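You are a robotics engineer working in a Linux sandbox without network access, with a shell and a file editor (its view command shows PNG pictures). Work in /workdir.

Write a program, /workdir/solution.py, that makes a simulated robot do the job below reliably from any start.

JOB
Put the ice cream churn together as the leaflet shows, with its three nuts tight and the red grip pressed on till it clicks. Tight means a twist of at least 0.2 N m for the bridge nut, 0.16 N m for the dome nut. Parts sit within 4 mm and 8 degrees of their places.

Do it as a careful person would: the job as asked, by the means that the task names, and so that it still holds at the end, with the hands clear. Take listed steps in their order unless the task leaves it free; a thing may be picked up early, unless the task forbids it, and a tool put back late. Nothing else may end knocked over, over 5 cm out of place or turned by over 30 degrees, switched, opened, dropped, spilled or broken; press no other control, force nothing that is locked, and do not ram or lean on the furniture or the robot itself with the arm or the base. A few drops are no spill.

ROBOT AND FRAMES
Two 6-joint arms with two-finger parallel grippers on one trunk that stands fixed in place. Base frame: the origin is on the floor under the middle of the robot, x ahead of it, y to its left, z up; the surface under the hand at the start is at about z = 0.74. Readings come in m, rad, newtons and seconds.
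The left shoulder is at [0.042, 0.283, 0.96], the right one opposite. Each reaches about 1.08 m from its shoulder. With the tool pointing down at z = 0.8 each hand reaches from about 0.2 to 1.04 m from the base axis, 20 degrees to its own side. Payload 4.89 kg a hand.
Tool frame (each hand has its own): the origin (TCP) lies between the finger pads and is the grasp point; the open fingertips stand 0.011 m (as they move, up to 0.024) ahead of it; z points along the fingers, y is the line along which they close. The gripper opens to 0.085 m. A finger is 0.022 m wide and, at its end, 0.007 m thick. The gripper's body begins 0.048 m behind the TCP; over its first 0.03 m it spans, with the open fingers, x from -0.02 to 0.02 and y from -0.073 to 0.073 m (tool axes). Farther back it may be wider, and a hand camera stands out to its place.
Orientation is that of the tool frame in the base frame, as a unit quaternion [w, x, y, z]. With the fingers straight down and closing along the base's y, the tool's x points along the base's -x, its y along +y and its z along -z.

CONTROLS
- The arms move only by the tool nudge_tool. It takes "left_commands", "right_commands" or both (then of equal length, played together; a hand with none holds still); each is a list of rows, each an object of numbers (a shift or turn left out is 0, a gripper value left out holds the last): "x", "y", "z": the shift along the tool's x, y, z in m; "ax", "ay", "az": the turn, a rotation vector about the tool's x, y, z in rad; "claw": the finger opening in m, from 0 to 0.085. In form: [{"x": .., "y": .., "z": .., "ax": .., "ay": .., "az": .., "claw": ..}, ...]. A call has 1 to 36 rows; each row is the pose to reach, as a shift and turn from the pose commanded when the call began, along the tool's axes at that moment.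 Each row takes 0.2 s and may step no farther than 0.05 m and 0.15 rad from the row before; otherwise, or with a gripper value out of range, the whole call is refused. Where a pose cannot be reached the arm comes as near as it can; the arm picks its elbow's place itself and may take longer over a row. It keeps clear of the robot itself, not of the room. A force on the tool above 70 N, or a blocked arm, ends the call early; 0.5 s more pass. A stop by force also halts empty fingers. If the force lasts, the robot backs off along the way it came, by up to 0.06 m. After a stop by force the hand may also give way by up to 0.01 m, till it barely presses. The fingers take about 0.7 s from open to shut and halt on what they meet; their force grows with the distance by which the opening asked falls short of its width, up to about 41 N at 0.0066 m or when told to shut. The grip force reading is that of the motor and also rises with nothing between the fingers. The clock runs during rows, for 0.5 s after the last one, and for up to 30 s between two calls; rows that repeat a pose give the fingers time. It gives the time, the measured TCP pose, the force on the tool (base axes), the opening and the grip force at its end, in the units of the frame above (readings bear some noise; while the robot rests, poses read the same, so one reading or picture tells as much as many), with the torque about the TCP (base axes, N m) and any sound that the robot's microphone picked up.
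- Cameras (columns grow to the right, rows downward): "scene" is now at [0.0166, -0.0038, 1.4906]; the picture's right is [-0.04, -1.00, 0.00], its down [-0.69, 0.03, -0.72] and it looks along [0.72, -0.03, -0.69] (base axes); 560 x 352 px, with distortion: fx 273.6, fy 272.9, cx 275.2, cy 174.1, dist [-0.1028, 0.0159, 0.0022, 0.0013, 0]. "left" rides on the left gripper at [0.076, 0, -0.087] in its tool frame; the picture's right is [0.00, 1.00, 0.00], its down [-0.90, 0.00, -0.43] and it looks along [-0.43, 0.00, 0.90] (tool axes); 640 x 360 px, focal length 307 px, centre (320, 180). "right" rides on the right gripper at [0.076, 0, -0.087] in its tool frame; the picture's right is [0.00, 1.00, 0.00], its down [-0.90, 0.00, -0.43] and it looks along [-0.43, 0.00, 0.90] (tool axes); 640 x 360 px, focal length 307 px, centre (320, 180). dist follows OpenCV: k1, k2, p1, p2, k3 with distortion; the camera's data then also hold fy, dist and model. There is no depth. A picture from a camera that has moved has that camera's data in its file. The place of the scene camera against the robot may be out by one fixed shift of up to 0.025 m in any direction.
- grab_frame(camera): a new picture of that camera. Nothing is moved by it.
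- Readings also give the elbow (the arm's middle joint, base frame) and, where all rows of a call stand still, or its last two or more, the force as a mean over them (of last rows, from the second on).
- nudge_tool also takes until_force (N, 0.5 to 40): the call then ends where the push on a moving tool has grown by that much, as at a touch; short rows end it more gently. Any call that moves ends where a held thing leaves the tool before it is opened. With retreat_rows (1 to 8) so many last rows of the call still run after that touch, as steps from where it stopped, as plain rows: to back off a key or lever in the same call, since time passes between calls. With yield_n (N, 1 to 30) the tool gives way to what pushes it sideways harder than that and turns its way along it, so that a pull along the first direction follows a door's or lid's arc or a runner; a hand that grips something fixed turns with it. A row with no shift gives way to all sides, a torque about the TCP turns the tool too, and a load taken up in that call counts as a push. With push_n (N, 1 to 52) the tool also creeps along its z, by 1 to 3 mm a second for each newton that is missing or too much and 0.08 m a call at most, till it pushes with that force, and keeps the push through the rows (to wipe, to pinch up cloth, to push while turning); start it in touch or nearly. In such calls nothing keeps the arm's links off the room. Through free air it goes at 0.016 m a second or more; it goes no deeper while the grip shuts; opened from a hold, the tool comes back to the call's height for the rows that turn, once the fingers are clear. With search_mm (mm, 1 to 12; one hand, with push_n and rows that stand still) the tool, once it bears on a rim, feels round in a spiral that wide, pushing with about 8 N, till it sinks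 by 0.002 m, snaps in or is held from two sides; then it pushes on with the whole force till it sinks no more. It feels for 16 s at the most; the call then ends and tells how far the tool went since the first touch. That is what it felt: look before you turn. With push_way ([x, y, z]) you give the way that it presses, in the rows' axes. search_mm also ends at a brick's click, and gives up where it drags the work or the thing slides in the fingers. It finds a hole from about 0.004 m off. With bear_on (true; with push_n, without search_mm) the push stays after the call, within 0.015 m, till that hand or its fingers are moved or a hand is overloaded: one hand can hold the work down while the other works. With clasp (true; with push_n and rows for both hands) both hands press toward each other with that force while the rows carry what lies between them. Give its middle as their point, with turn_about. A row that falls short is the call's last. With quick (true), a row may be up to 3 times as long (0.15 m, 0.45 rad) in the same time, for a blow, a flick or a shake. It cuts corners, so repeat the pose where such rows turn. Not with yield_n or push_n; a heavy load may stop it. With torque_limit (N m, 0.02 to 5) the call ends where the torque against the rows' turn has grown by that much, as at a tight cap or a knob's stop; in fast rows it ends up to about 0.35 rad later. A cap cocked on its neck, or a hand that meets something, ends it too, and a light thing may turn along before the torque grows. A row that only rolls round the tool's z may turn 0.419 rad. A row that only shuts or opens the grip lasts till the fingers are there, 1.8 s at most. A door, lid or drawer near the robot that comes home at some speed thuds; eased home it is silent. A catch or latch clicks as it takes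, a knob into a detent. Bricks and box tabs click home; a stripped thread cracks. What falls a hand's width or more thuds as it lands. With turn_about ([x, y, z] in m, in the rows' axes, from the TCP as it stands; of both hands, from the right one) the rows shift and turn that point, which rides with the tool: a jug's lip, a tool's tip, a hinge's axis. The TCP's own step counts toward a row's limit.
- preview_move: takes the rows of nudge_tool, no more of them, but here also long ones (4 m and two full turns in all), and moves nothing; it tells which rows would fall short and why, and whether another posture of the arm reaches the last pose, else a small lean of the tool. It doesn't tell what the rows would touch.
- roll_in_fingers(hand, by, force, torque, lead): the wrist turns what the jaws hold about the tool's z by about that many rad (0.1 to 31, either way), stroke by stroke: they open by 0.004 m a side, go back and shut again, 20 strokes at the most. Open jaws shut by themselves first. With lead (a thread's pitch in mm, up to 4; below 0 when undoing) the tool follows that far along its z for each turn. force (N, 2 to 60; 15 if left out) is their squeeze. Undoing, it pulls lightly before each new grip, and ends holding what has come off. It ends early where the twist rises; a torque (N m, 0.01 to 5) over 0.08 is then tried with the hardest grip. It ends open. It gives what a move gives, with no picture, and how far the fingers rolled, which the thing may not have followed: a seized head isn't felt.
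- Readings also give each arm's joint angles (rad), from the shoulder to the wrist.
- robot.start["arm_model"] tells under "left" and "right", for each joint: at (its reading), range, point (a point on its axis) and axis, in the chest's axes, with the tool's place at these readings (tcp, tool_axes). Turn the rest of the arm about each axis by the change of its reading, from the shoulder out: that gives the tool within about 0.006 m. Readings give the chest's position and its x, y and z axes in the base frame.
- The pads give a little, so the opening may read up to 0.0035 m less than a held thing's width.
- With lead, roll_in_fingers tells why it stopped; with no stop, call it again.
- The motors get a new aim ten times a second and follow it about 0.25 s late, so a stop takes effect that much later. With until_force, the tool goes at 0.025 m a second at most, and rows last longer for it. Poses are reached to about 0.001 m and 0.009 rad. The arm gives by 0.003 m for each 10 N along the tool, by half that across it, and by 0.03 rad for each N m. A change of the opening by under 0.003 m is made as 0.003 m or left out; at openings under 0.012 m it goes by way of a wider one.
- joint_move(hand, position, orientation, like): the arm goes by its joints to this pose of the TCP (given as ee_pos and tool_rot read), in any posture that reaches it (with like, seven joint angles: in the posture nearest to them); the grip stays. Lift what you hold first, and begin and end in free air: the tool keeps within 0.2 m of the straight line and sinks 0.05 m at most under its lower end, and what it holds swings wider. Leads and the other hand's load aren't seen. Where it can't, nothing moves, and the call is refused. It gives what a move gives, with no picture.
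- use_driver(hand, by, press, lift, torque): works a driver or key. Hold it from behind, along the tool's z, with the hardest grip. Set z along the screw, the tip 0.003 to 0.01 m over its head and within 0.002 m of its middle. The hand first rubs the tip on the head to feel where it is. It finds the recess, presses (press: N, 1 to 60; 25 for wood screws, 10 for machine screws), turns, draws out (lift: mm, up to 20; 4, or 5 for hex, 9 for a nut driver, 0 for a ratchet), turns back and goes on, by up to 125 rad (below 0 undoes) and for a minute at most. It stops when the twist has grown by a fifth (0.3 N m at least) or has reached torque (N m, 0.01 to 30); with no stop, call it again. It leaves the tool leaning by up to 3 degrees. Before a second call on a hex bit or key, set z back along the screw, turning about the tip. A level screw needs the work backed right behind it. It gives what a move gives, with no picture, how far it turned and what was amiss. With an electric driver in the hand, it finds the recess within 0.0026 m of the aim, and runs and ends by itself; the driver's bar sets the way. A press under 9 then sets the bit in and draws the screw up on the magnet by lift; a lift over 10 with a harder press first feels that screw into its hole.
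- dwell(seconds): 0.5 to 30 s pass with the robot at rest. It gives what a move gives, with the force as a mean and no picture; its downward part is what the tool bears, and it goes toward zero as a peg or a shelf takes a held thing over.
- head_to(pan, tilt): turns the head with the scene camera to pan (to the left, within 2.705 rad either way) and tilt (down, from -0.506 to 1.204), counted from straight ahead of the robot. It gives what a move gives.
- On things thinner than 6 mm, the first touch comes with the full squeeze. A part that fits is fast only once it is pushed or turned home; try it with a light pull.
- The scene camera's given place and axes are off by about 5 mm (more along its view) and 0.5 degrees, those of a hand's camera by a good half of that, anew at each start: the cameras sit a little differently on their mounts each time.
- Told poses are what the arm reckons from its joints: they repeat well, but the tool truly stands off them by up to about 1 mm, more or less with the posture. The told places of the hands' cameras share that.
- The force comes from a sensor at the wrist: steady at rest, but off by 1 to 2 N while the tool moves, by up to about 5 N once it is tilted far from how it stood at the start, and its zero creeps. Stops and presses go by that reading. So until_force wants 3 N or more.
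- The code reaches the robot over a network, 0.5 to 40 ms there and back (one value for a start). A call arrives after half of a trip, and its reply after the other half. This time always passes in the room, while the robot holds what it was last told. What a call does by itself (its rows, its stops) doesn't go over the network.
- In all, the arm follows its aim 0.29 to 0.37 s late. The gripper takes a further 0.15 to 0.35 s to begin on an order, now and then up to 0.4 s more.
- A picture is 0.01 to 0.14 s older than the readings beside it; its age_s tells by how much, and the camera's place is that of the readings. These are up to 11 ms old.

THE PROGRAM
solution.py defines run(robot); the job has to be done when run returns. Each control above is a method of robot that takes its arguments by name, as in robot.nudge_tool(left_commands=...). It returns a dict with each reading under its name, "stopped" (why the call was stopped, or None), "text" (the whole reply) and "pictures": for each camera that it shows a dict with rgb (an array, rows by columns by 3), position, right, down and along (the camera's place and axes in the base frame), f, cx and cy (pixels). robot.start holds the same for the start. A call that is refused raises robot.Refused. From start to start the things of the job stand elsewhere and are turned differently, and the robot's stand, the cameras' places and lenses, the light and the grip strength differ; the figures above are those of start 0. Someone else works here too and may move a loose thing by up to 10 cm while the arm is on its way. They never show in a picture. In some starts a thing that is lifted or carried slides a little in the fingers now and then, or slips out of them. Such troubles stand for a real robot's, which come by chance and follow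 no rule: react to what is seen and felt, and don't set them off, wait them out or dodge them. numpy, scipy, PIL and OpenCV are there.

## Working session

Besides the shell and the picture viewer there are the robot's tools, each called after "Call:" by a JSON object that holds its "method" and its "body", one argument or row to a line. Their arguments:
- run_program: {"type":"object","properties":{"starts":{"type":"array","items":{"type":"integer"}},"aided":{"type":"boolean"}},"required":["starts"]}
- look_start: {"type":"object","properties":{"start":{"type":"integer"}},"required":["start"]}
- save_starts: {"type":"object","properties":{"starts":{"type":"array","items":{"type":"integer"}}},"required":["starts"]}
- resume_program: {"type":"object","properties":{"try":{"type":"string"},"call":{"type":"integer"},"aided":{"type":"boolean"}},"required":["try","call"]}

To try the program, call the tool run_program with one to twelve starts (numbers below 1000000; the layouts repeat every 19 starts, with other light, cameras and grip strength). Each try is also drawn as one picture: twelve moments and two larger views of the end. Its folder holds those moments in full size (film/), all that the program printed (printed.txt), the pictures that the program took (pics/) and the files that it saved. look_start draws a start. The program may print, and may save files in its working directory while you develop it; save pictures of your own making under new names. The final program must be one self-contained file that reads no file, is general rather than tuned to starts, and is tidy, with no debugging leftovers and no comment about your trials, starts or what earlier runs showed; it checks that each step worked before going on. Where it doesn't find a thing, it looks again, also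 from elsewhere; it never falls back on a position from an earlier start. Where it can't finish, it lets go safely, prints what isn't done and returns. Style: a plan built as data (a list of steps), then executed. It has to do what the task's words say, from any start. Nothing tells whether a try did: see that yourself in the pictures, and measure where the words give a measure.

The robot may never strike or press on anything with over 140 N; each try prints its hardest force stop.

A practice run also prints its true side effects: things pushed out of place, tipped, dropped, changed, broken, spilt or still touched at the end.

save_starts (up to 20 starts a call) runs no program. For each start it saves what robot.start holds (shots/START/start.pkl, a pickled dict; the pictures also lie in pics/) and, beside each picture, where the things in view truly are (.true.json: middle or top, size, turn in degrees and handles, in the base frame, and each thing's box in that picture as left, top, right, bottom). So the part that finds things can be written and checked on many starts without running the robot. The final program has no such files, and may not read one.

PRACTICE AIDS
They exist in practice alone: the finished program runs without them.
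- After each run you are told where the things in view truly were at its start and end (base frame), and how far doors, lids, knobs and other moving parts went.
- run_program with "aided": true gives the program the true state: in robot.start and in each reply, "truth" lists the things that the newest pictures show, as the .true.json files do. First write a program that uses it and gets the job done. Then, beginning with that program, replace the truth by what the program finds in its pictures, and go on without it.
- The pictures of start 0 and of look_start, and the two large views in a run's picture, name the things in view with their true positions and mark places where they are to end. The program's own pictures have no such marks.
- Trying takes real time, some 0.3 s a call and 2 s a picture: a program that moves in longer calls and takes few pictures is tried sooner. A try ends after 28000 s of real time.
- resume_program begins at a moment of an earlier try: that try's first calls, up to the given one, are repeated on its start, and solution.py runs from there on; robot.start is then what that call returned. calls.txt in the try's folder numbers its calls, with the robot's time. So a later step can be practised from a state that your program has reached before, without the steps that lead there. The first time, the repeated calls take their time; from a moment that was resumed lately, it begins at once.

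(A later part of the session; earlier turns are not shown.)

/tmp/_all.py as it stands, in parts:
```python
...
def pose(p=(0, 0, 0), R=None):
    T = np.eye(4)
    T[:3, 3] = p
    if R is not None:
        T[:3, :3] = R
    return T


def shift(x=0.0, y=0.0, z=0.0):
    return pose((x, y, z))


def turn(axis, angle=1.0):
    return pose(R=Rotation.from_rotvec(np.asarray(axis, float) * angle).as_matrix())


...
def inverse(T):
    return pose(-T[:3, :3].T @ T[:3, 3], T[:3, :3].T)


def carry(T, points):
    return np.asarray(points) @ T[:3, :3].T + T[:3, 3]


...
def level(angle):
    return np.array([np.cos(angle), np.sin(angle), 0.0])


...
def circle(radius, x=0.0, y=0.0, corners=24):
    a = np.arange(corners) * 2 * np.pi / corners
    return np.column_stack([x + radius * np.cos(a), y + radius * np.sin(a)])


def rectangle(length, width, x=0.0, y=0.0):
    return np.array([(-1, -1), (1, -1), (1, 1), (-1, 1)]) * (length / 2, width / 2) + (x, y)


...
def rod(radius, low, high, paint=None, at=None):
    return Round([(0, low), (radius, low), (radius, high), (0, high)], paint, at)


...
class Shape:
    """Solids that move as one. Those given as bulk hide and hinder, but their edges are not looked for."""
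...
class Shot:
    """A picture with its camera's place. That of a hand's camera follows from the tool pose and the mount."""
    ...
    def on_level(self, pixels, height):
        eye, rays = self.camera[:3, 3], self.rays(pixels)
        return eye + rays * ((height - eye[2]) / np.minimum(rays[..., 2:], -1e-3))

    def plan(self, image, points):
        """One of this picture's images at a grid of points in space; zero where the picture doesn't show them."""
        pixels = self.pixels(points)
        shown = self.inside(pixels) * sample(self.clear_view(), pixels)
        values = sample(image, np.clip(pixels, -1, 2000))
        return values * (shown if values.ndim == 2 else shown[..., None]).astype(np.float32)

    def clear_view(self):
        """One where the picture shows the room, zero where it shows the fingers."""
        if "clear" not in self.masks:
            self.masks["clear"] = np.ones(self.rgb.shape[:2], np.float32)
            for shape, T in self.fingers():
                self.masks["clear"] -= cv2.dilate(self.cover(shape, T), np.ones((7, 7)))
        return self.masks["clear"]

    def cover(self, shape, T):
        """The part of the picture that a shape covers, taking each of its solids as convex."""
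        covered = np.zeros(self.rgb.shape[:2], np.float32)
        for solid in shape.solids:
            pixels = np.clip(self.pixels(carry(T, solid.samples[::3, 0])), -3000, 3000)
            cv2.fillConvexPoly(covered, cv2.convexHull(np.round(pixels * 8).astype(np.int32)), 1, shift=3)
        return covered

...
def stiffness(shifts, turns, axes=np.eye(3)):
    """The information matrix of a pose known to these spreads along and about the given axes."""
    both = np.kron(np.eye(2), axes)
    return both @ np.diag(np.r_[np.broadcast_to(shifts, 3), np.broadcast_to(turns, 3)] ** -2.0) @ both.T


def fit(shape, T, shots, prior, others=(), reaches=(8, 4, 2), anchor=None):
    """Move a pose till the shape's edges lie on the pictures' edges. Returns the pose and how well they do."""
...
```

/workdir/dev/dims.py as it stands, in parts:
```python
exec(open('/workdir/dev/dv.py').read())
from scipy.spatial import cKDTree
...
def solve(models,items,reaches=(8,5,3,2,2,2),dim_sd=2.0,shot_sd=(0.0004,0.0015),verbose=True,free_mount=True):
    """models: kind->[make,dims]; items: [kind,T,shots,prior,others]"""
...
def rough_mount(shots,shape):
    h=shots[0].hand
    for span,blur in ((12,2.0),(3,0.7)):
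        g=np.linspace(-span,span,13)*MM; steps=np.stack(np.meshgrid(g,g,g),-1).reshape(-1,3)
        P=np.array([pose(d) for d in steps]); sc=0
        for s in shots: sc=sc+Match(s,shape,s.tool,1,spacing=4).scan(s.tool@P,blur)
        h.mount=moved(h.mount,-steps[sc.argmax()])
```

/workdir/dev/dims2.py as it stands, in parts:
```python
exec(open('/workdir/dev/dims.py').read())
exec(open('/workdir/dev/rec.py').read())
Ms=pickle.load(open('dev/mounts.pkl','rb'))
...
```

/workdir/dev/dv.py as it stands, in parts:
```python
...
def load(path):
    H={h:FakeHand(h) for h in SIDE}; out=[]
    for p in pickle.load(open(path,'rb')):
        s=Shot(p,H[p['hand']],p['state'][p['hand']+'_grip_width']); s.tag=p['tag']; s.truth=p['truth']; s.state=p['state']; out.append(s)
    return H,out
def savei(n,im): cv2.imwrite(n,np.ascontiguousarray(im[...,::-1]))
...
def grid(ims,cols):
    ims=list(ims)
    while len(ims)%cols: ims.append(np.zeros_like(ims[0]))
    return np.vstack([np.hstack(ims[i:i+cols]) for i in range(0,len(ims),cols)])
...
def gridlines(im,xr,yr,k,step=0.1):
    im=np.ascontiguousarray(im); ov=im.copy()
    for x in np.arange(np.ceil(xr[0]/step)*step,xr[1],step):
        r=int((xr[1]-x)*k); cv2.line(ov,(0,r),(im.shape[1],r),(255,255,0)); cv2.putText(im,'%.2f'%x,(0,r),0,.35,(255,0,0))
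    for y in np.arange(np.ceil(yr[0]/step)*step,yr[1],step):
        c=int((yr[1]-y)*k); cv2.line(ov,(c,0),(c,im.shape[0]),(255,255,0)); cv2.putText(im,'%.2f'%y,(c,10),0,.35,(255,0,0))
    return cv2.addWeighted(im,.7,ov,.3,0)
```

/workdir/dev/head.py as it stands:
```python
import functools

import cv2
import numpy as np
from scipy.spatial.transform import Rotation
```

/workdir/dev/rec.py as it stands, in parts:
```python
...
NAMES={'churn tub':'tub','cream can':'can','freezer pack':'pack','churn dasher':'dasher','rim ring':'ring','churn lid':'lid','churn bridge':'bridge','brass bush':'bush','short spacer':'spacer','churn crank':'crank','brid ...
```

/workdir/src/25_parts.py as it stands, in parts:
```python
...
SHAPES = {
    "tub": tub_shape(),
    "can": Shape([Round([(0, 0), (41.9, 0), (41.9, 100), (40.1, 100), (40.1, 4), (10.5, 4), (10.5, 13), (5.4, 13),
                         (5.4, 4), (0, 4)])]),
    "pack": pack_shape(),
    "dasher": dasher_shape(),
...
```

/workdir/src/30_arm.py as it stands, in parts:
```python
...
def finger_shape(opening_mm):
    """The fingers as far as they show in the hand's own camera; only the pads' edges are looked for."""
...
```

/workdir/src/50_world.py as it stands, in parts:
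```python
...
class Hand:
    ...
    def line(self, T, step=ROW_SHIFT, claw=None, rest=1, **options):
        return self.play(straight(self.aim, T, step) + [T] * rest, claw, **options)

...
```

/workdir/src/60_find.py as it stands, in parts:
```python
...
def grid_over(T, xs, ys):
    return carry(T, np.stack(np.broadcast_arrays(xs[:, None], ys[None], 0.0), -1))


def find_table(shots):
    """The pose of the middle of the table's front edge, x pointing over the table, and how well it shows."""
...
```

Call:
{"method": "run_program", "body": {
  "starts": [19,20,21,22,23,24,25,26,27,28],
  "aided": true
}}

```text
start 19: the program ran to its end; ended at 42 s after 21 calls; force stops 0; side effects: none; picture: runs/008_start19/film.png
truly, at the start (base frame, m): churn tub middle [0.895, 0.034, 0.82], turned -13.0 degrees; cream can middle [0.861, 0.227, 0.798], turned -90.0 degrees; freezer pack middle [0.946, 0.465, 0.787], turned 88.0 degrees; freezer pack middle [0.934, 0.292, 0.788], turned -96.0 degrees; freezer pack middle [0.797, 0.545, 0.749], turned -2.0 degrees; freezer pack middle [0.816, 0.342, 0.795], turned -90.0 degrees; churn dasher middle [0.918, -0.284, 0.836], turned -84.0 degrees; rim ring middle [0.741, 0.229, 0.754], turned -90.0 degrees; churn lid middle [0.726, 0.377, 0.76], turned -90.0 degrees; churn bridge middle [0.633, 0.317, 0.761], turned -90.0 degrees; brass bush middle [0.674, -0.292, 0.758], turned -37.0 degrees; short spacer middle [0.815, -0.339, 0.754], turned 29.0 degrees; churn crank middle [0.856, -0.424, 0.764], turned -160.0 degrees; bridge nut middle [0.717, -0.193, 0.757], turned -54.0 degrees; bridge nut middle [0.612, -0.241, 0.749], turned -76.0 degrees; dome nut middle [0.87, -0.174, 0.758], turned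 -123.0 degrees
truly, at the end (base frame, m): churn tub middle [0.895, 0.034, 0.82], turned -13.0 degrees; cream can middle [0.861, 0.227, 0.798], turned -90.0 degrees; freezer pack middle [0.946, 0.465, 0.787], turned 88.0 degrees; freezer pack middle [0.934, 0.292, 0.788], turned -96.0 degrees; freezer pack middle [0.797, 0.545, 0.749], turned -2.0 degrees; freezer pack middle [0.816, 0.342, 0.795], turned -90.0 degrees; churn dasher middle [0.918, -0.284, 0.836], turned -84.0 degrees; rim ring middle [0.741, 0.229, 0.754], turned -90.0 degrees; churn lid middle [0.726, 0.377, 0.76], turned -90.0 degrees; churn bridge middle [0.633, 0.317, 0.761], turned -90.0 degrees; brass bush middle [0.674, -0.292, 0.758], turned -37.0 degrees; short spacer middle [0.815, -0.339, 0.754], turned 29.0 degrees; churn crank middle [0.856, -0.424, 0.764], turned -160.0 degrees; bridge nut middle [0.717, -0.193, 0.757], turned -54.0 degrees; bridge nut middle [0.612, -0.241, 0.749], turned -76.0 degrees; dome nut middle [0.87, -0.174, 0.758], turned -123.0 degrees
[0.57545739 0.00993969] -0.026179938779914945 1.2726405

start 20: the program ran to its end; ended at 47 s after 22 calls; force stops 0; side effects: none; picture: runs/008_start20/film.png
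truly, at the start (base frame, m): churn tub middle [0.76, -0.004, 0.82], turned 170.0 degrees; cream can middle [0.887, 0.247, 0.798], turned 89.0 degrees; freezer pack middle [0.896, 0.467, 0.795], turned -93.0 degrees; freezer pack middle [1.016, 0.443, 0.749], turned 128.0 degrees; freezer pack middle [0.826, 0.471, 0.795], turned -93.0 degrees; freezer pack middle [0.855, 0.348, 0.795], turned 89.0 degrees; churn dasher middle [0.87, -0.195, 0.836], turned 46.0 degrees; rim ring middle [0.74, 0.278, 0.754], turned -93.0 degrees; churn lid middle [0.733, 0.426, 0.76], turned -93.0 degrees; churn bridge middle [0.637, 0.372, 0.761], turned -93.0 degrees; brass bush middle [0.835, -0.284, 0.758], turned 60.0 degrees; short spacer middle [0.753, -0.391, 0.754], turned 143.0 degrees; churn crank middle [0.871, -0.432, 0.763], turned 30.0 degrees; bridge nut middle [0.726, -0.441, 0.75], turned -118.0 degrees; bridge nut middle [0.611, -0.282, 0.753], turned 112.0 degrees; dome nut middle [0.746, -0.149, 0.758], turned -160.0 degrees
truly, at the end (base frame, m): churn tub middle [0.76, -0.004, 0.82], turned 170.0 degrees; cream can middle [0.887, 0.247, 0.798], turned 89.0 degrees; freezer pack middle [0.896, 0.467, 0.795], turned -93.0 degrees; freezer pack middle [1.016, 0.443, 0.749], turned 128.0 degrees; freezer pack middle [0.826, 0.471, 0.795], turned -93.0 degrees; freezer pack middle [0.855, 0.348, 0.795], turned 89.0 degrees; churn dasher middle [0.87, -0.195, 0.836], turned 46.0 degrees; rim ring middle [0.74, 0.278, 0.754], turned -93.0 degrees; churn lid middle [0.733, 0.426, 0.76], turned -93.0 degrees; churn bridge middle [0.637, 0.372, 0.761], turned -93.0 degrees; brass bush middle [0.835, -0.284, 0.758], turned 60.0 degrees; churn crank middle [0.871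, -0.432, 0.763], turned 30.0 degrees; bridge nut middle [0.611, -0.282, 0.753], turned 112.0 degrees; dome nut middle [0.746, -0.149, 0.758], turned -160.0 degrees; churn parts board middle [0.765, 0.364, 0.752], turned -93.0 degrees; churn leaflet middle [1.205, -0.049, 0.873], turned -80.0 degrees
[0.575 0.005] 0.0 1.4102393

start 21: the program ran to its end; ended at 40 s after 19 calls; force stops 0; side effects: none; picture: runs/008_start21/film.png
truly, at the start (base frame, m): churn tub middle [0.604, -0.528, 0.82], turned -132.0 degrees; cream can middle [0.859, -0.493, 0.794], turned -144.0 degrees; freezer pack middle [1.071, -0.282, 0.749], turned -55.0 degrees; freezer pack middle [0.774, -0.382, 0.795], turned 25.0 degrees; freezer pack middle [0.902, -0.178, 0.795], turned -100.0 degrees; freezer pack middle [0.86, -0.311, 0.795], turned -142.0 degrees; churn dasher middle [0.493, -0.69, 0.836], turned -51.0 degrees; rim ring middle [0.724, -0.322, 0.754], turned -142.0 degrees; churn lid middle [0.831, -0.219, 0.76], turned -142.0 degrees; churn bridge middle [0.726, -0.183, 0.761], turned -142.0 degrees; brass bush middle [0.307, -0.769, 0.758], turned 140.0 degrees; short spacer middle [0.329, -0.686, 0.754], turned -28.0 degrees; churn crank middle [0.385, -0.806, 0.764], turned -152.0 degrees; bridge nut middle [0.562, -0.774, 0.757], turned -71.0 degrees; bridge nut middle [0.2, -0.724, 0.757], turned 20.0 degrees; dome nut middle [0.36, -0.644, 0.758], turned 34.0 degrees
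truly, at the end (base frame, m): churn tub middle [0.604, -0.528, 0.82], turned -132.0 degrees; cream can middle [0.859, -0.493, 0.794], turned -144.0 degrees; freezer pack middle [1.071, -0.282, 0.749], turned -55.0 degrees; freezer pack middle [0.774, -0.382, 0.795], turned 25.0 degrees; freezer pack middle [0.902, -0.178, 0.795], turned -100.0 degrees; freezer pack middle [0.86, -0.311, 0.795], turned -142.0 degrees; churn dasher middle [0.493, -0.69, 0.836], turned -51.0 degrees; rim ring middle [0.724, -0.322, 0.754], turned -142.0 degrees; churn lid middle [0.831, -0.219, 0.76], turned -142.0 degrees; churn bridge middle [0.726, -0.183, 0.761], turned -142.0 degrees; brass bush middle [0.307, -0.769, 0.758], turned 140.0 degrees; short spacer middle [0.329, -0.686, 0.754], turned -28.0 degrees; churn crank middle [0.385, -0.806, 0.764], turned -152.0 degrees; bridge nut middle [0.2, -0.724, 0.757], turned 20.0 degrees; dome nut middle [0.36, -0.644, 0.758], turned 34.0 degrees; crank grip middle [0.33, -0.876, 0.759], turned 127.0 degrees
[ 0.44547727 -0.36769553] -0.7853981633974484 1.1387663

start 22: the program ran to its end; ended at 29 s after 18 calls; force stops 0; side effects: none; picture: runs/008_start22/film.png
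truly, at the start (base frame, m): churn tub middle [0.875, -0.004, 0.82], turned -12.0 degrees; cream can middle [0.861, 0.235, 0.798], turned -97.0 degrees; freezer pack middle [0.769, 0.475, 0.795], turned 173.0 degrees; freezer pack middle [0.952, 0.535, 0.762], turned -106.0 degrees; freezer pack middle [1.004, 0.387, 0.749], turned -93.0 degrees; freezer pack middle [0.708, 0.332, 0.795], turned 166.0 degrees; churn dasher middle [0.793, -0.416, 0.836], turned 173.0 degrees; rim ring middle [0.75, 0.232, 0.754], turned -177.0 degrees; churn lid middle [0.745, 0.4, 0.76], turned -97.0 degrees; churn bridge middle [0.646, 0.352, 0.761], turned -97.0 degrees; brass bush middle [0.812, -0.29, 0.758], turned -36.0 degrees; short spacer middle [0.917, -0.284, 0.754], turned 97.0 degrees; churn crank middle [0.692, -0.406, 0.764], turned 32.0 degrees; bridge nut middle [0.643, -0.194, 0.757], turned 162.0 degrees; bridge nut middle [0.806, -0.238, 0.757], turned -58.0 degrees; dome nut middle [0.636, -0.347, 0.758], turned -130.0 degrees
truly, at the end (base frame, m): churn tub middle [0.875, -0.004, 0.82], turned -12.0 degrees; cream can middle [0.861, 0.235, 0.798], turned -97.0 degrees; freezer pack middle [0.769, 0.475, 0.795], turned 173.0 degrees; freezer pack middle [0.952, 0.535, 0.762], turned -106.0 degrees; freezer pack middle [1.004, 0.387, 0.749], turned -93.0 degrees; freezer pack middle [0.708, 0.332, 0.795], turned 166.0 degrees; churn dasher middle [0.793, -0.416, 0.836], turned 173.0 degrees; rim ring middle [0.75, 0.232, 0.754], turned -177.0 degrees; churn lid middle [0.745, 0.4, 0.76], turned -97.0 degrees; churn bridge middle [0.646, 0.352, 0.761], turned -97.0 degrees; brass bush middle [0.812, -0.29, 0.758], turned -36.0 degrees; short spacer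 middle [0.917, -0.284, 0.754], turned 97.0 degrees; churn crank middle [0.692, -0.406, 0.764], turned 32.0 degrees; bridge nut middle [0.643, -0.194, 0.757], turned 162.0 degrees; bridge nut middle [0.806, -0.238, 0.757], turned -58.0 degrees; dome nut middle [0.636, -0.347, 0.758], turned -130.0 degrees
[0.565 0.035] 0.0 1.2039227

start 23: the program ran to its end; ended at 50 s after 24 calls; force stops 0; side effects: none; picture: runs/008_start23/film.png
truly, at the start (base frame, m): churn tub middle [0.865, 0.008, 0.82], turned 96.0 degrees; cream can middle [0.927, 0.215, 0.798], turned 97.0 degrees; freezer pack middle [0.935, 0.305, 0.795], turned -8.0 degrees; freezer pack middle [1.04, 0.451, 0.749], turned 68.0 degrees; freezer pack middle [0.778, 0.548, 0.749], turned -142.0 degrees; freezer pack middle [0.835, 0.345, 0.795], turned -90.0 degrees; churn dasher middle [1.06, -0.419, 0.767], turned -92.0 degrees; rim ring middle [0.76, 0.232, 0.754], turned -90.0 degrees; churn lid middle [0.745, 0.38, 0.76], turned -90.0 degrees; churn bridge middle [0.652, 0.32, 0.761], turned -90.0 degrees; brass bush middle [0.836, -0.273, 0.758], turned 65.0 degrees; short spacer middle [0.799, -0.402, 0.754], turned -177.0 degrees; churn crank middle [0.83, -0.32, 0.764], turned 0.0 degrees; bridge nut middle [0.741, -0.185, 0.757], turned -4.0 degrees; bridge nut middle [0.908, -0.213, 0.757], turned 179.0 degrees; dome nut middle [0.621, -0.442, 0.758], turned -38.0 degrees
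truly, at the end (base frame, m): churn tub middle [0.865, 0.008, 0.82], turned 96.0 degrees; cream can middle [0.927, 0.215, 0.798], turned 97.0 degrees; freezer pack middle [0.935, 0.305, 0.795], turned -8.0 degrees; freezer pack middle [1.04, 0.451, 0.749], turned 68.0 degrees; freezer pack middle [0.778, 0.548, 0.749], turned -142.0 degrees; freezer pack middle [0.835, 0.345, 0.795], turned -90.0 degrees; churn dasher middle [1.06, -0.419, 0.767], turned -92.0 degrees; rim ring middle [0.76, 0.232, 0.754], turned -90.0 degrees; churn lid middle [0.745, 0.38, 0.76], turned -90.0 degrees; churn bridge middle [0.652, 0.32, 0.761], turned -90.0 degrees; brass bush middle [0.836, -0.273, 0.758], turned 65.0 degrees; short spacer middle [0.799, -0.402, 0.754], turned -177.0 degrees; churn crank middle [0.83, -0.32, 0.764], turned 0.0 degrees; bridge nut middle [0.741, -0.185, 0.757], turned -4.0 degrees; bridge nut middle [0.908, -0.213, 0.757], turned 179.0 degrees; dome nut middle [0.621, -0.442, 0.758], turned -38.0 degrees
[0.585 0.025] 0.0 1.1288822

start 24: the program ran to its end; ended at 33 s after 19 calls; force stops 0; side effects: none; picture: runs/008_start24/film.png
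truly, at the start (base frame, m): churn tub middle [0.796, -0.077, 0.82], turned 177.0 degrees; cream can middle [0.86, 0.132, 0.798], turned -93.0 degrees; freezer pack middle [0.876, 0.302, 0.795], turned 171.0 degrees; freezer pack middle [0.699, 0.364, 0.795], turned 10.0 degrees; freezer pack middle [0.914, 0.209, 0.795], turned 168.0 degrees; freezer pack middle [0.8, 0.422, 0.749], turned -9.0 degrees; churn dasher middle [0.722, -0.48, 0.836], turned 140.0 degrees; rim ring middle [0.727, 0.136, 0.754], turned 51.0 degrees; churn lid middle [0.732, 0.288, 0.76], turned -93.0 degrees; churn bridge middle [0.636, 0.233, 0.761], turned -93.0 degrees; brass bush middle [0.622, -0.398, 0.758], turned 145.0 degrees; short spacer middle [0.625, -0.321, 0.754], turned 46.0 degrees; churn crank middle [0.837, -0.495, 0.762], turned 159.0 degrees; bridge nut middle [0.926, -0.384, 0.757], turned -179.0 degrees; bridge nut middle [0.805, -0.236, 0.757], turned 4.0 degrees; dome nut middle [0.924, -0.472, 0.758], turned 157.0 degrees
truly, at the end (base frame, m): churn tub middle [0.796, -0.077, 0.82], turned 177.0 degrees; cream can middle [0.86, 0.132, 0.798], turned -93.0 degrees; freezer pack middle [0.876, 0.302, 0.795], turned 171.0 degrees; freezer pack middle [0.699, 0.364, 0.795], turned 10.0 degrees; freezer pack middle [0.914, 0.209, 0.795], turned 168.0 degrees; freezer pack middle [0.8, 0.422, 0.749], turned -9.0 degrees; churn dasher middle [0.722, -0.48, 0.836], turned 140.0 degrees; rim ring middle [0.727, 0.136, 0.754], turned 51.0 degrees; churn lid middle [0.732, 0.288, 0.76], turned -93.0 degrees; churn bridge middle [0.636, 0.233, 0.761], turned -93.0 degrees; brass bush middle [0.622, -0.398, 0.758], turned 145.0 degrees; short spacer middle [0.625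, -0.321, 0.754], turned 46.0 degrees; churn crank middle [0.837, -0.495, 0.762], turned 159.0 degrees; bridge nut middle [0.926, -0.384, 0.757], turned -179.0 degrees; bridge nut middle [0.805, -0.236, 0.757], turned 4.0 degrees; dome nut middle [0.924, -0.472, 0.758], turned 157.0 degrees
[ 0.585 -0.025] 0.0 1.3269422

start 25: the program ran to its end; ended at 31 s after 19 calls; force stops 0; side effects: none; picture: runs/008_start25/film.png
truly, at the start (base frame, m): churn tub middle [0.852, 0.006, 0.82], turned -9.0 degrees; cream can middle [0.894, 0.192, 0.798], turned 22.0 degrees; freezer pack middle [0.803, 0.521, 0.749], turned 12.0 degrees; freezer pack middle [1.003, 0.277, 0.749], turned 79.0 degrees; freezer pack middle [0.859, 0.527, 0.749], turned -171.0 degrees; freezer pack middle [0.932, 0.385, 0.795], turned -166.0 degrees; churn dasher middle [0.79, -0.23, 0.836], turned -89.0 degrees; rim ring middle [0.767, 0.227, 0.754], turned -92.0 degrees; churn lid middle [0.758, 0.375, 0.76], turned -92.0 degrees; churn bridge middle [0.663, 0.319, 0.761], turned -92.0 degrees; brass bush middle [0.93, -0.362, 0.758], turned 91.0 degrees; short spacer middle [0.938, -0.308, 0.754], turned 106.0 degrees; churn crank middle [0.782, -0.421, 0.763], turned 84.0 degrees; bridge nut middle [0.705, -0.166, 0.757], turned 41.0 degrees; bridge nut middle [0.693, -0.393, 0.757], turned 134.0 degrees; dome nut middle [0.913, -0.404, 0.758], turned 179.0 degrees
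truly, at the end (base frame, m): churn tub middle [0.852, 0.006, 0.82], turned -9.0 degrees; cream can middle [0.894, 0.192, 0.798], turned 22.0 degrees; freezer pack middle [0.803, 0.521, 0.749], turned 12.0 degrees; freezer pack middle [1.003, 0.277, 0.749], turned 79.0 degrees; freezer pack middle [0.859, 0.527, 0.749], turned -171.0 degrees; freezer pack middle [0.932, 0.385, 0.795], turned -166.0 degrees; churn dasher middle [0.79, -0.23, 0.836], turned -89.0 degrees; rim ring middle [0.767, 0.227, 0.754], turned -92.0 degrees; churn lid middle [0.758, 0.375, 0.76], turned -92.0 degrees; churn bridge middle [0.663, 0.319, 0.761], turned -92.0 degrees; brass bush middle [0.93, -0.362, 0.758], turned 91.0 degrees; churn crank middle [0.782, -0.421, 0.763], turned 84.0 degrees; bridge nut middle [0.705, -0.166, 0.757], turned 41.0 degrees; bridge nut middle [0.693, -0.393, 0.757], turned 134.0 degrees; dome nut middle [0.913, -0.404, 0.758], turned 179.0 degrees; crank grip middle [0.727, -0.302, 0.759], turned -4.0 degrees
[ 0.575 -0.005] 0.0 1.3026445

start 26: the program ran to its end; ended at 31 s after 19 calls; force stops 0; side effects: none; picture: runs/008_start26/film.png
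truly, at the start (base frame, m): churn tub middle [0.887, -0.002, 0.82], turned -173.0 degrees; cream can middle [0.943, 0.197, 0.798], turned 129.0 degrees; freezer pack middle [0.973, 0.485, 0.749], turned -74.0 degrees; freezer pack middle [0.898, 0.39, 0.795], turned -166.0 degrees; freezer pack middle [0.819, 0.42, 0.795], turned -76.0 degrees; freezer pack middle [0.939, 0.317, 0.795], turned -172.0 degrees; churn dasher middle [0.927, -0.192, 0.836], turned -34.0 degrees; rim ring middle [0.795, 0.21, 0.754], turned -76.0 degrees; churn lid middle [0.719, 0.393, 0.76], turned -162.0 degrees; churn bridge middle [0.668, 0.269, 0.761], turned -76.0 degrees; brass bush middle [0.729, -0.361, 0.758], turned 179.0 degrees; short spacer middle [0.72, -0.216, 0.754], turned -129.0 degrees; churn crank middle [0.938, -0.44, 0.764], turned 176.0 degrees; bridge nut middle [0.641, -0.339, 0.757], turned -55.0 degrees; bridge nut middle [0.711, -0.432, 0.757], turned 15.0 degrees; dome nut middle [0.87, -0.305, 0.758], turned -10.0 degrees
truly, at the end (base frame, m): churn tub middle [0.887, -0.002, 0.82], turned -173.0 degrees; cream can middle [0.943, 0.197, 0.798], turned 129.0 degrees; freezer pack middle [0.973, 0.485, 0.749], turned -74.0 degrees; freezer pack middle [0.898, 0.39, 0.795], turned -166.0 degrees; freezer pack middle [0.819, 0.42, 0.795], turned -76.0 degrees; freezer pack middle [0.939, 0.317, 0.795], turned -172.0 degrees; churn dasher middle [0.927, -0.192, 0.836], turned -34.0 degrees; rim ring middle [0.795, 0.21, 0.754], turned -76.0 degrees; churn lid middle [0.719, 0.393, 0.76], turned -162.0 degrees; churn bridge middle [0.668, 0.269, 0.761], turned -76.0 degrees; brass bush middle [0.729, -0.361, 0.758], turned 179.0 degrees; short spacer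 middle [0.72, -0.216, 0.754], turned -129.0 degrees; churn crank middle [0.938, -0.44, 0.764], turned 176.0 degrees; bridge nut middle [0.641, -0.339, 0.757], turned -55.0 degrees; bridge nut middle [0.711, -0.432, 0.757], turned 15.0 degrees; dome nut middle [0.87, -0.305, 0.758], turned -10.0 degrees
[0.575 0.015] 0.0 1.1726803

start 27: the program ran to its end; ended at 35 s after 19 calls; force stops 0; side effects: none; picture: runs/008_start27/film.png
truly, at the start (base frame, m): churn tub middle [0.831, 0.02, 0.82], turned -85.0 degrees; cream can middle [0.951, 0.217, 0.796], turned 46.0 degrees; freezer pack middle [0.947, 0.478, 0.787], turned 135.0 degrees; freezer pack middle [0.902, 0.34, 0.795], turned -90.0 degrees; freezer pack middle [1.004, 0.344, 0.749], turned -77.0 degrees; freezer pack middle [0.816, 0.459, 0.795], turned 17.0 degrees; churn dasher middle [0.905, -0.191, 0.836], turned 30.0 degrees; rim ring middle [0.794, 0.213, 0.754], turned -85.0 degrees; churn lid middle [0.742, 0.376, 0.76], turned -90.0 degrees; churn bridge middle [0.649, 0.316, 0.761], turned -90.0 degrees; brass bush middle [0.617, -0.244, 0.758], turned -50.0 degrees; short spacer middle [0.708, -0.286, 0.754], turned -45.0 degrees; churn crank middle [0.843, -0.352, 0.764], turned -17.0 degrees; bridge nut middle [0.859, -0.301, 0.757], turned -5.0 degrees; bridge nut middle [0.696, -0.228, 0.757], turned -69.0 degrees; dome nut middle [0.839, -0.409, 0.758], turned -119.0 degrees
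truly, at the end (base frame, m): churn tub middle [0.831, 0.02, 0.82], turned -85.0 degrees; cream can middle [0.951, 0.217, 0.796], turned 46.0 degrees; freezer pack middle [0.947, 0.478, 0.787], turned 135.0 degrees; freezer pack middle [0.902, 0.34, 0.795], turned -90.0 degrees; freezer pack middle [1.004, 0.344, 0.749], turned -77.0 degrees; freezer pack middle [0.816, 0.459, 0.795], turned 17.0 degrees; churn dasher middle [0.905, -0.191, 0.836], turned 30.0 degrees; rim ring middle [0.794, 0.213, 0.754], turned -85.0 degrees; churn lid middle [0.742, 0.376, 0.76], turned -90.0 degrees; churn bridge middle [0.649, 0.316, 0.761], turned -90.0 degrees; brass bush middle [0.617, -0.244, 0.758], turned -50.0 degrees; short spacer middle [0.708, -0.286, 0.754], turned -45.0 degrees; churn crank middle [0.843, -0.352, 0.764], turned -17.0 degrees; bridge nut middle [0.859, -0.301, 0.757], turned -5.0 degrees; bridge nut middle [0.696, -0.228, 0.757], turned -69.0 degrees; dome nut middle [0.839, -0.409, 0.758], turned -119.0 degrees
[5.75195616e-01 5.68854024e-05] 0.026179938779914945 1.4127688

start 28: the program ran to its end; ended at 28 s after 18 calls; force stops 0; side effects: none; picture: runs/008_start28/film.png
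truly, at the start (base frame, m): churn tub middle [0.924, -0.008, 0.82], turned -172.0 degrees; cream can middle [0.743, 0.33, 0.798], turned -119.0 degrees; freezer pack middle [0.89, 0.56, 0.749], turned -161.0 degrees; freezer pack middle [0.934, 0.309, 0.795], turned 43.0 degrees; freezer pack middle [0.998, 0.246, 0.749], turned 87.0 degrees; freezer pack middle [0.863, 0.338, 0.795], turned -92.0 degrees; churn dasher middle [0.881, -0.19, 0.836], turned -91.0 degrees; rim ring middle [0.761, 0.164, 0.753], turned -96.0 degrees; churn lid middle [0.74, 0.454, 0.76], turned -80.0 degrees; churn bridge middle [0.652, 0.32, 0.761], turned -90.0 degrees; brass bush middle [0.748, -0.407, 0.758], turned 130.0 degrees; short spacer middle [0.715, -0.318, 0.754], turned 57.0 degrees; churn crank middle [0.894, -0.361, 0.764], turned 79.0 degrees; bridge nut middle [0.631, -0.438, 0.751], turned 35.0 degrees; bridge nut middle [0.801, -0.19, 0.757], turned -16.0 degrees; dome nut middle [0.685, -0.19, 0.758], turned -149.0 degrees
truly, at the end (base frame, m): churn tub middle [0.924, -0.008, 0.82], turned -172.0 degrees; cream can middle [0.743, 0.33, 0.798], turned -119.0 degrees; freezer pack middle [0.89, 0.56, 0.749], turned -161.0 degrees; freezer pack middle [0.934, 0.309, 0.795], turned 43.0 degrees; freezer pack middle [0.998, 0.246, 0.749], turned 87.0 degrees; freezer pack middle [0.863, 0.338, 0.795], turned -92.0 degrees; churn dasher middle [0.881, -0.19, 0.836], turned -91.0 degrees; rim ring middle [0.761, 0.164, 0.753], turned -96.0 degrees; churn lid middle [0.74, 0.454, 0.76], turned -80.0 degrees; churn bridge middle [0.652, 0.32, 0.761], turned -90.0 degrees; brass bush middle [0.748, -0.407, 0.758], turned 130.0 degrees; short spacer middle [0.715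, -0.318, 0.754], turned 57.0 degrees; churn crank middle [0.894, -0.361, 0.764], turned 79.0 degrees; bridge nut middle [0.631, -0.438, 0.751], turned 35.0 degrees; bridge nut middle [0.801, -0.19, 0.757], turned -16.0 degrees; dome nut middle [0.685, -0.19, 0.758], turned -149.0 degrees
[0.565 0.035] 0.0 1.3335755
```

```bash
cd /workdir && cat >> dev/dv.py <<'E'
exec(open('/workdir/dev/rec.py').read())
def truths(S):
    out=[]
    for s in S:
        for t in s.truth or []:
            if not any(o['name']==t['name'] and np.linalg.norm(np.subtract(o['centre'],t['centre']))<0.004 for o in out): out.append(t)
    return out
def mosaic(S,G):
    W=np.array([s.plan(s.clear_view(),G)>0.99 for s in S]); I=np.array([s.plan(s.smooth,G) for s in S]); I[~W]=np.nan
    with np.errstate(all='ignore'):
        import warnings; warnings.simplefilter('ignore'); return np.nan_to_num(np.nanmedian(I,0)).astype(np.uint8)
E
cat > /tmp/a.py <<'E'
exec(open('/workdir/dev/dims.py').read())
ims=[]
for st in range(19,29):
    H,S=load(f'runs/008_start{st}/shots.pkl'); TT=truths(S)
    print(st,[(t['name'],t['centre'],t['size'],t['yaw'],t['tilt']) for t in TT if t['name'] not in NAMES])
    for h in H.values():
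        ss=[s for s in S if s.hand is h]
        if ss: rough_mount(ss,finger_shape(85))
    b=[t for t in TT if 'parts board' in t['name']]
    if b and len(ims)<3:
        b=b[0]; T=pose((*b['centre'][:2],0.764))@turn(Z,np.radians(b['yaw']+90))
        G=grid_over(T,np.arange(.17,-.17,-1/1800),np.arange(.17,-.17,-1/1800))
        ims.append(gridlines(mosaic(S,G),(-.17,.17),(-.17,.17),1800,0.05))
savei('v/a.png',grid(ims,3))
E
time python3 /tmp/a.py
```

```text
19 []
20 []
21 [('churn parts board', [0.806, -0.283, 0.752], [0.29, 0.32, 0.024], -142.0, 0), ('churn leaflet', [0.891, -0.849, 0.873], [0.42, 0.193, 0.265], -143.0, 0)]
22 []
23 []
24 []
25 []
26 []
27 []
28 []
real	0m9.440s
user	0m9.501s
sys	0m0.430s
```

```bash
cd /workdir && cat > /tmp/a.py <<'E'
exec(open('/workdir/dev/dims.py').read())
ims=[]
for st in (22,25,28):
    H,S=load(f'runs/008_start{st}/shots.pkl'); TT=truths(S)
    for h in H.values():
        ss=[s for s in S if s.hand is h]
        if ss: rough_mount(ss,finger_shape(85))
    b=[t for t in TT if 'bridge' in t['name'] and 'nut' not in t['name']][0]
    T=pose((*b['centre'][:2],0.748))@turn(Z,np.radians(b['yaw']+90))@shift(0.128)
    G=grid_over(T,np.arange(.17,-.17,-1/1800),np.arange(.17,-.17,-1/1800))
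    ims.append(gridlines(mosaic(S,G),(-.17,.17),(-.17,.17),1800,0.05))
    G=grid_over(shift(z=.748),np.arange(.98,.572,-1/1500),np.arange(-.1,-.508,-1/1500))
    ims.append(gridlines(mosaic(S,G)[:612,:612],(.572,.98),(-.508,-.1),1500,0.05))
savei('v/a.png',grid([i[:612,:612] for i in ims[::2]+ims[1::2]],3))
E
time python3 /tmp/a.py
```

```text
real	0m9.088s
user	0m8.737s
sys	0m0.931s
```

View /workdir/v/a.png

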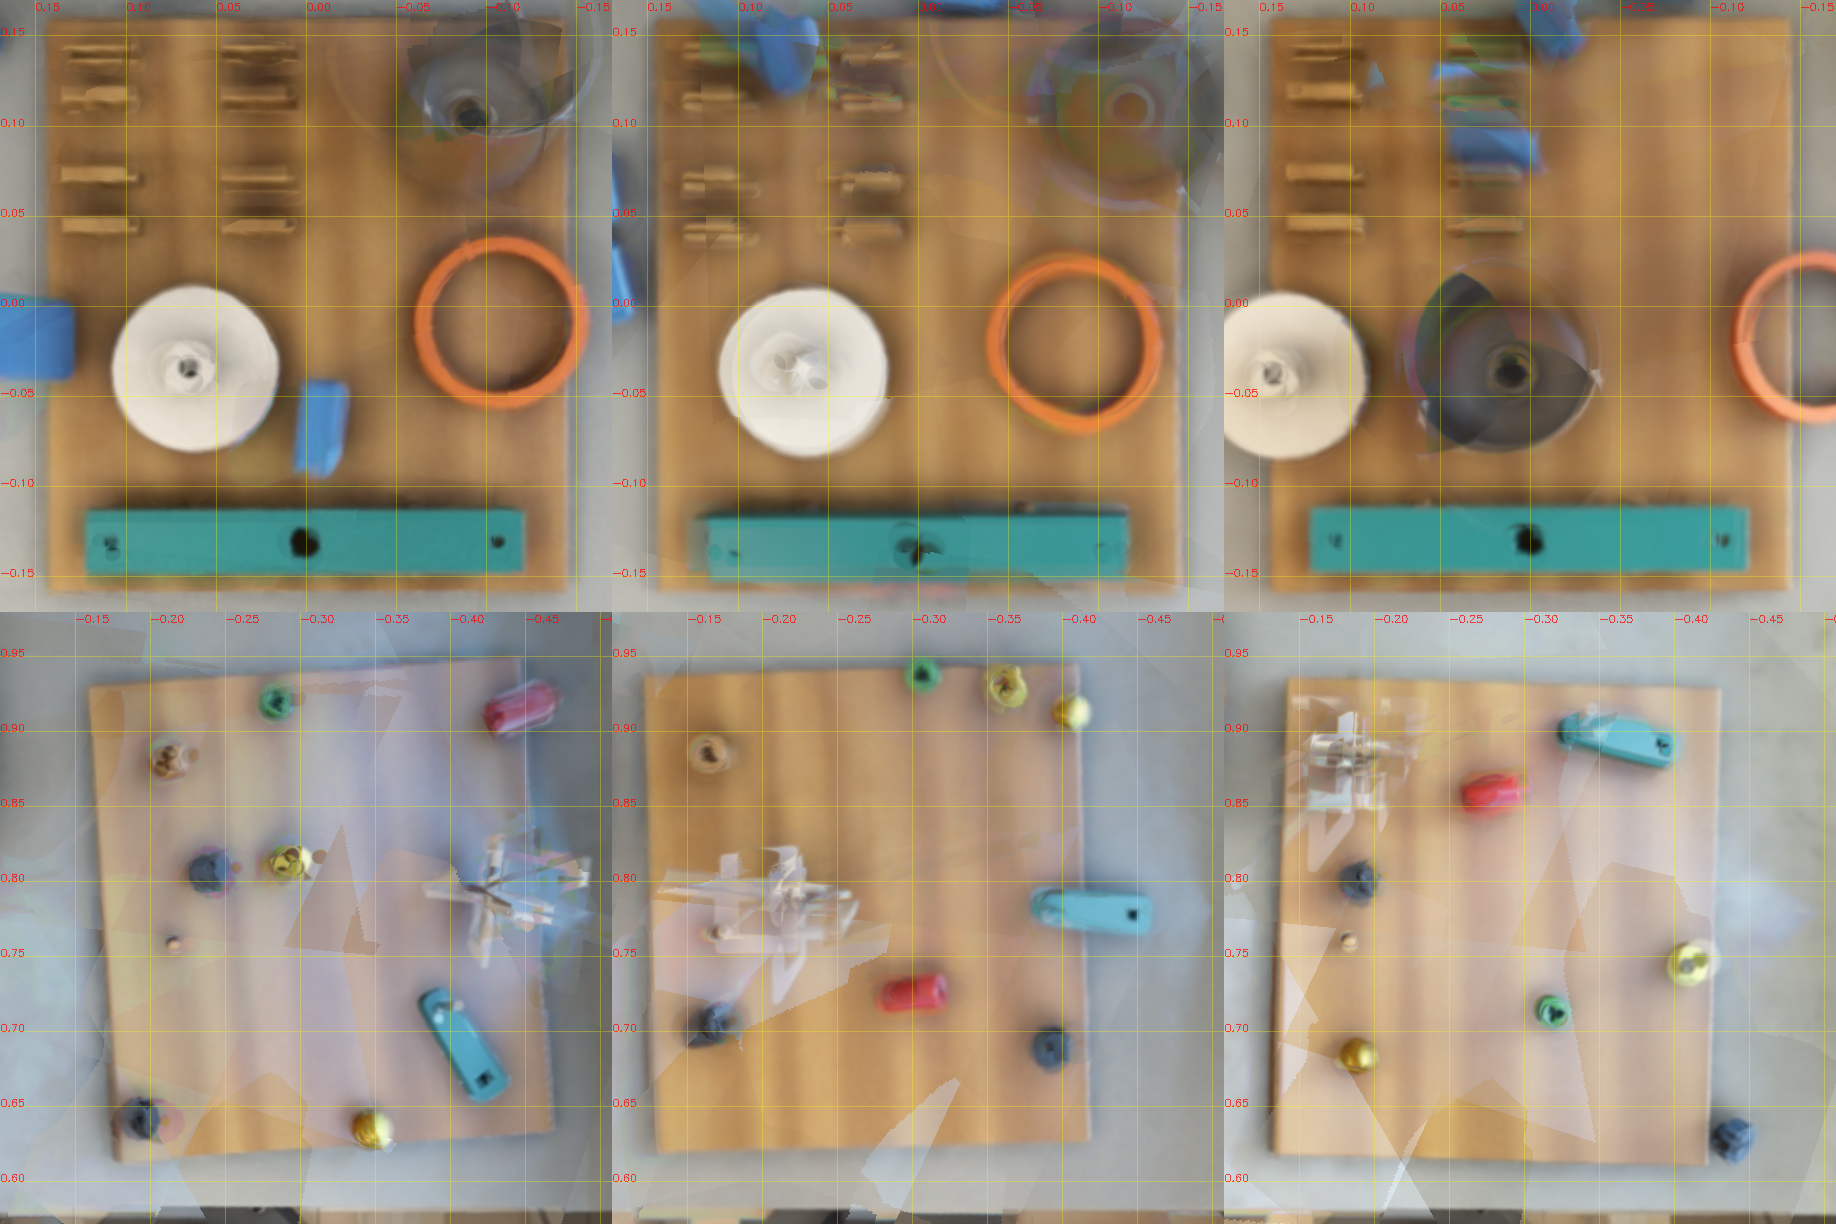

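```bash
cd /workdir && cat >> dev/dims.py <<'E'
def truth_pose(t):
    """rough pose from a truth entry (candidates)"""
    k=NAMES[t['name']]; sh=SHAPES[k]; Y_=turn(Z,np.radians(t['yaw'])); c=np.array(t['centre']); tl=np.radians(t['tilt'])
    if t['tilt']<3: Rs=[Y_]+([Y_@turn(Z,np.pi)] if k=='crank' else [])
    else: Rs=[turn(level(a),tl)@(Y_@turn(Z,b)) for a in np.arange(12)*np.pi/6 for b in ((0,np.pi) if k=='crank' else (0,))] if t['tilt']<60 or k not in('pack',) else [Y_@turn(Z,b)@(turn(X,tl) if t['foot_top_z'][1]-t['foot_top_z'][0]<0.03 else turn(Y,tl)) for b in (0,np.pi/2)]
    return k,[pose(c)@R@pose(-sh.centre) for R in Rs]
def survey_data(st,run=None):
    f=glob.glob(f'/workdir/runs/0*_start{st}/start.pkl')[0][:-9]
    H,S=load(f+'shots.pkl'); TT=truths(S); P=pickle.load(open(f+'start.pkl','rb'))
    for t in P['truth']:
        if not any(o['name']==t['name'] and np.linalg.norm(np.subtract(o['centre'],t['centre']))<0.004 for o in TT): TT.append(t)
    try: M,poses=pickle.load(open(f+'cal.pkl','rb'))
    except FileNotFoundError:
        for h in H.values():
            ss=[s for s in S if s.hand is h]
            if ss: rough_mount(ss,finger_shape(85))
        t=[t for t in TT if t['name']=='churn tub'][0]
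        it=['tub',truth_pose(t)[1][0],S,stiffness((.001,.001,.0002),(.0003,.0003,.01))]
        solve({},[it],reaches=(6,3,2),verbose=False)
        for s in S: s.tool=s.tool0
        M={k:h.mount for k,h in H.items()}; poses=[]
        for t in TT:
            if t['name'] in NAMES:
                k,Ts=truth_pose(t); r=[fit(SHAPES[k],T,S,stiffness(.001,.02 if t['tilt']<3 else .2),reaches=(2,)) for T in Ts]
                poses.append((k,max(r,key=lambda x:x[1])[0],t))
        pickle.dump((M,poses),open(f+'cal.pkl','wb'))
    for k,h in H.items(): h.mount=M[k]
    return H,S,poses,P
E
cat > /tmp/a.py <<'E'
exec(open('/workdir/dev/dims.py').read())
D={}
rng=np.random.default_rng(0)
for st in range(19,29):
    H,S,poses,P=survey_data(st); T0,_=find_table([Shot(P['pictures']['scene'])])
    for s in S:
        cov=[s.cover(SHAPES[k],T) for k,T,t in poses]; tot=np.sum([cv2.dilate(c,np.ones((5,5))) for c in cov],0); clear=s.clear_view()>0.5
        yy,xx=np.mgrid[:360,:640]; L=carry(inverse(T0),s.on_level(np.dstack([xx,yy]),0.74)); bg=clear&(tot==0)&(L[...,0]>0.03)&(L[...,0]<0.45)&(abs(L[...,1])<0.55)
        def add(k,m,n):
            px=s.smooth[m]
            if len(px): D.setdefault(k,[]).append(np.c_[px[rng.integers(len(px),size=min(n,len(px)))],np.full(min(n,len(px)),st*2+(s.hand.side=='left'))])
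        add('bg',bg,1500)
        for (k,T,t),c in zip(poses,cov):
            if k=='ring': c=c*(1-s.cover(Shape([rod(40,0,12)]),T))
            add(k,(cv2.erode(c,np.ones((3,3)))>0)&(tot==1)&clear,150)
D={k:np.vstack(v) for k,v in D.items()}; pickle.dump(D,open('dev/px.pkl','wb')); print({k:len(v) for k,v in D.items()})
E
time python3 /tmp/a.py; cat > /tmp/b.py <<'E'
exec(open('/workdir/dev/dv.py').read())
D=pickle.load(open('dev/px.pkl','rb')); ims=[]
for k in ('bg','pack','ring','lid','bridge','crank','nut','bush','dome','spacer','grip','dasher'):
    px=D[k][:,:3].astype(np.float32); h,s,v=cv2.cvtColor(px[None]/255,cv2.COLOR_RGB2HSV)[0].T
    im=np.full((400,480,3),255,np.uint8); h=(h+60)%360
    for a,b,c,col in list(zip(h,s,v,px))[::max(1,len(px)//12000)]:
        col=tuple(float(x) for x in np.minimum(col,220)); cv2.circle(im,(int(a*480/360),int(200-b*200)),1,col,-1); cv2.circle(im,(int(b*480),int(400-c*200)),1,col,-1)
    for d in range(0,360,30): x=int((d+60)%360*480/360); cv2.line(im,(x,0),(x,200),(200,200,200)); cv2.putText(im,str(d),(x,10),0,.35,(0,0,0))
    for f in (.2,.4,.6,.8): cv2.line(im,(0,int(200*f)),(480,int(200*f)),(200,200,200)); cv2.line(im,(0,int(200+200*f)),(480,int(200+200*f)),(200,200,200)); cv2.line(im,(int(480*f),200),(int(480*f),400),(200,200,200))
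    cv2.putText(im,k,(400,30),0,.6,(0,0,0)); cv2.rectangle(im,(0,0),(480,200),(0,0,0)); cv2.rectangle(im,(0,200),(480,400),(0,0,0)); ims.append(im)
savei('v/a.png',grid(ims,4))
E
python3 /tmp/b.py
```

```text
{'bg': 135000, 'tub': 11250, 'can': 8700, 'pack': 26303, 'dasher': 7891, 'ring': 7087, 'lid': 6450, 'bridge': 6277, 'bush': 5678, 'spacer': 6152, 'crank': 6385, 'nut': 12123, 'dome': 6164, 'grip': 2039}
real	0m37.276s
user	0m37.344s
sys	0m0.572s
```

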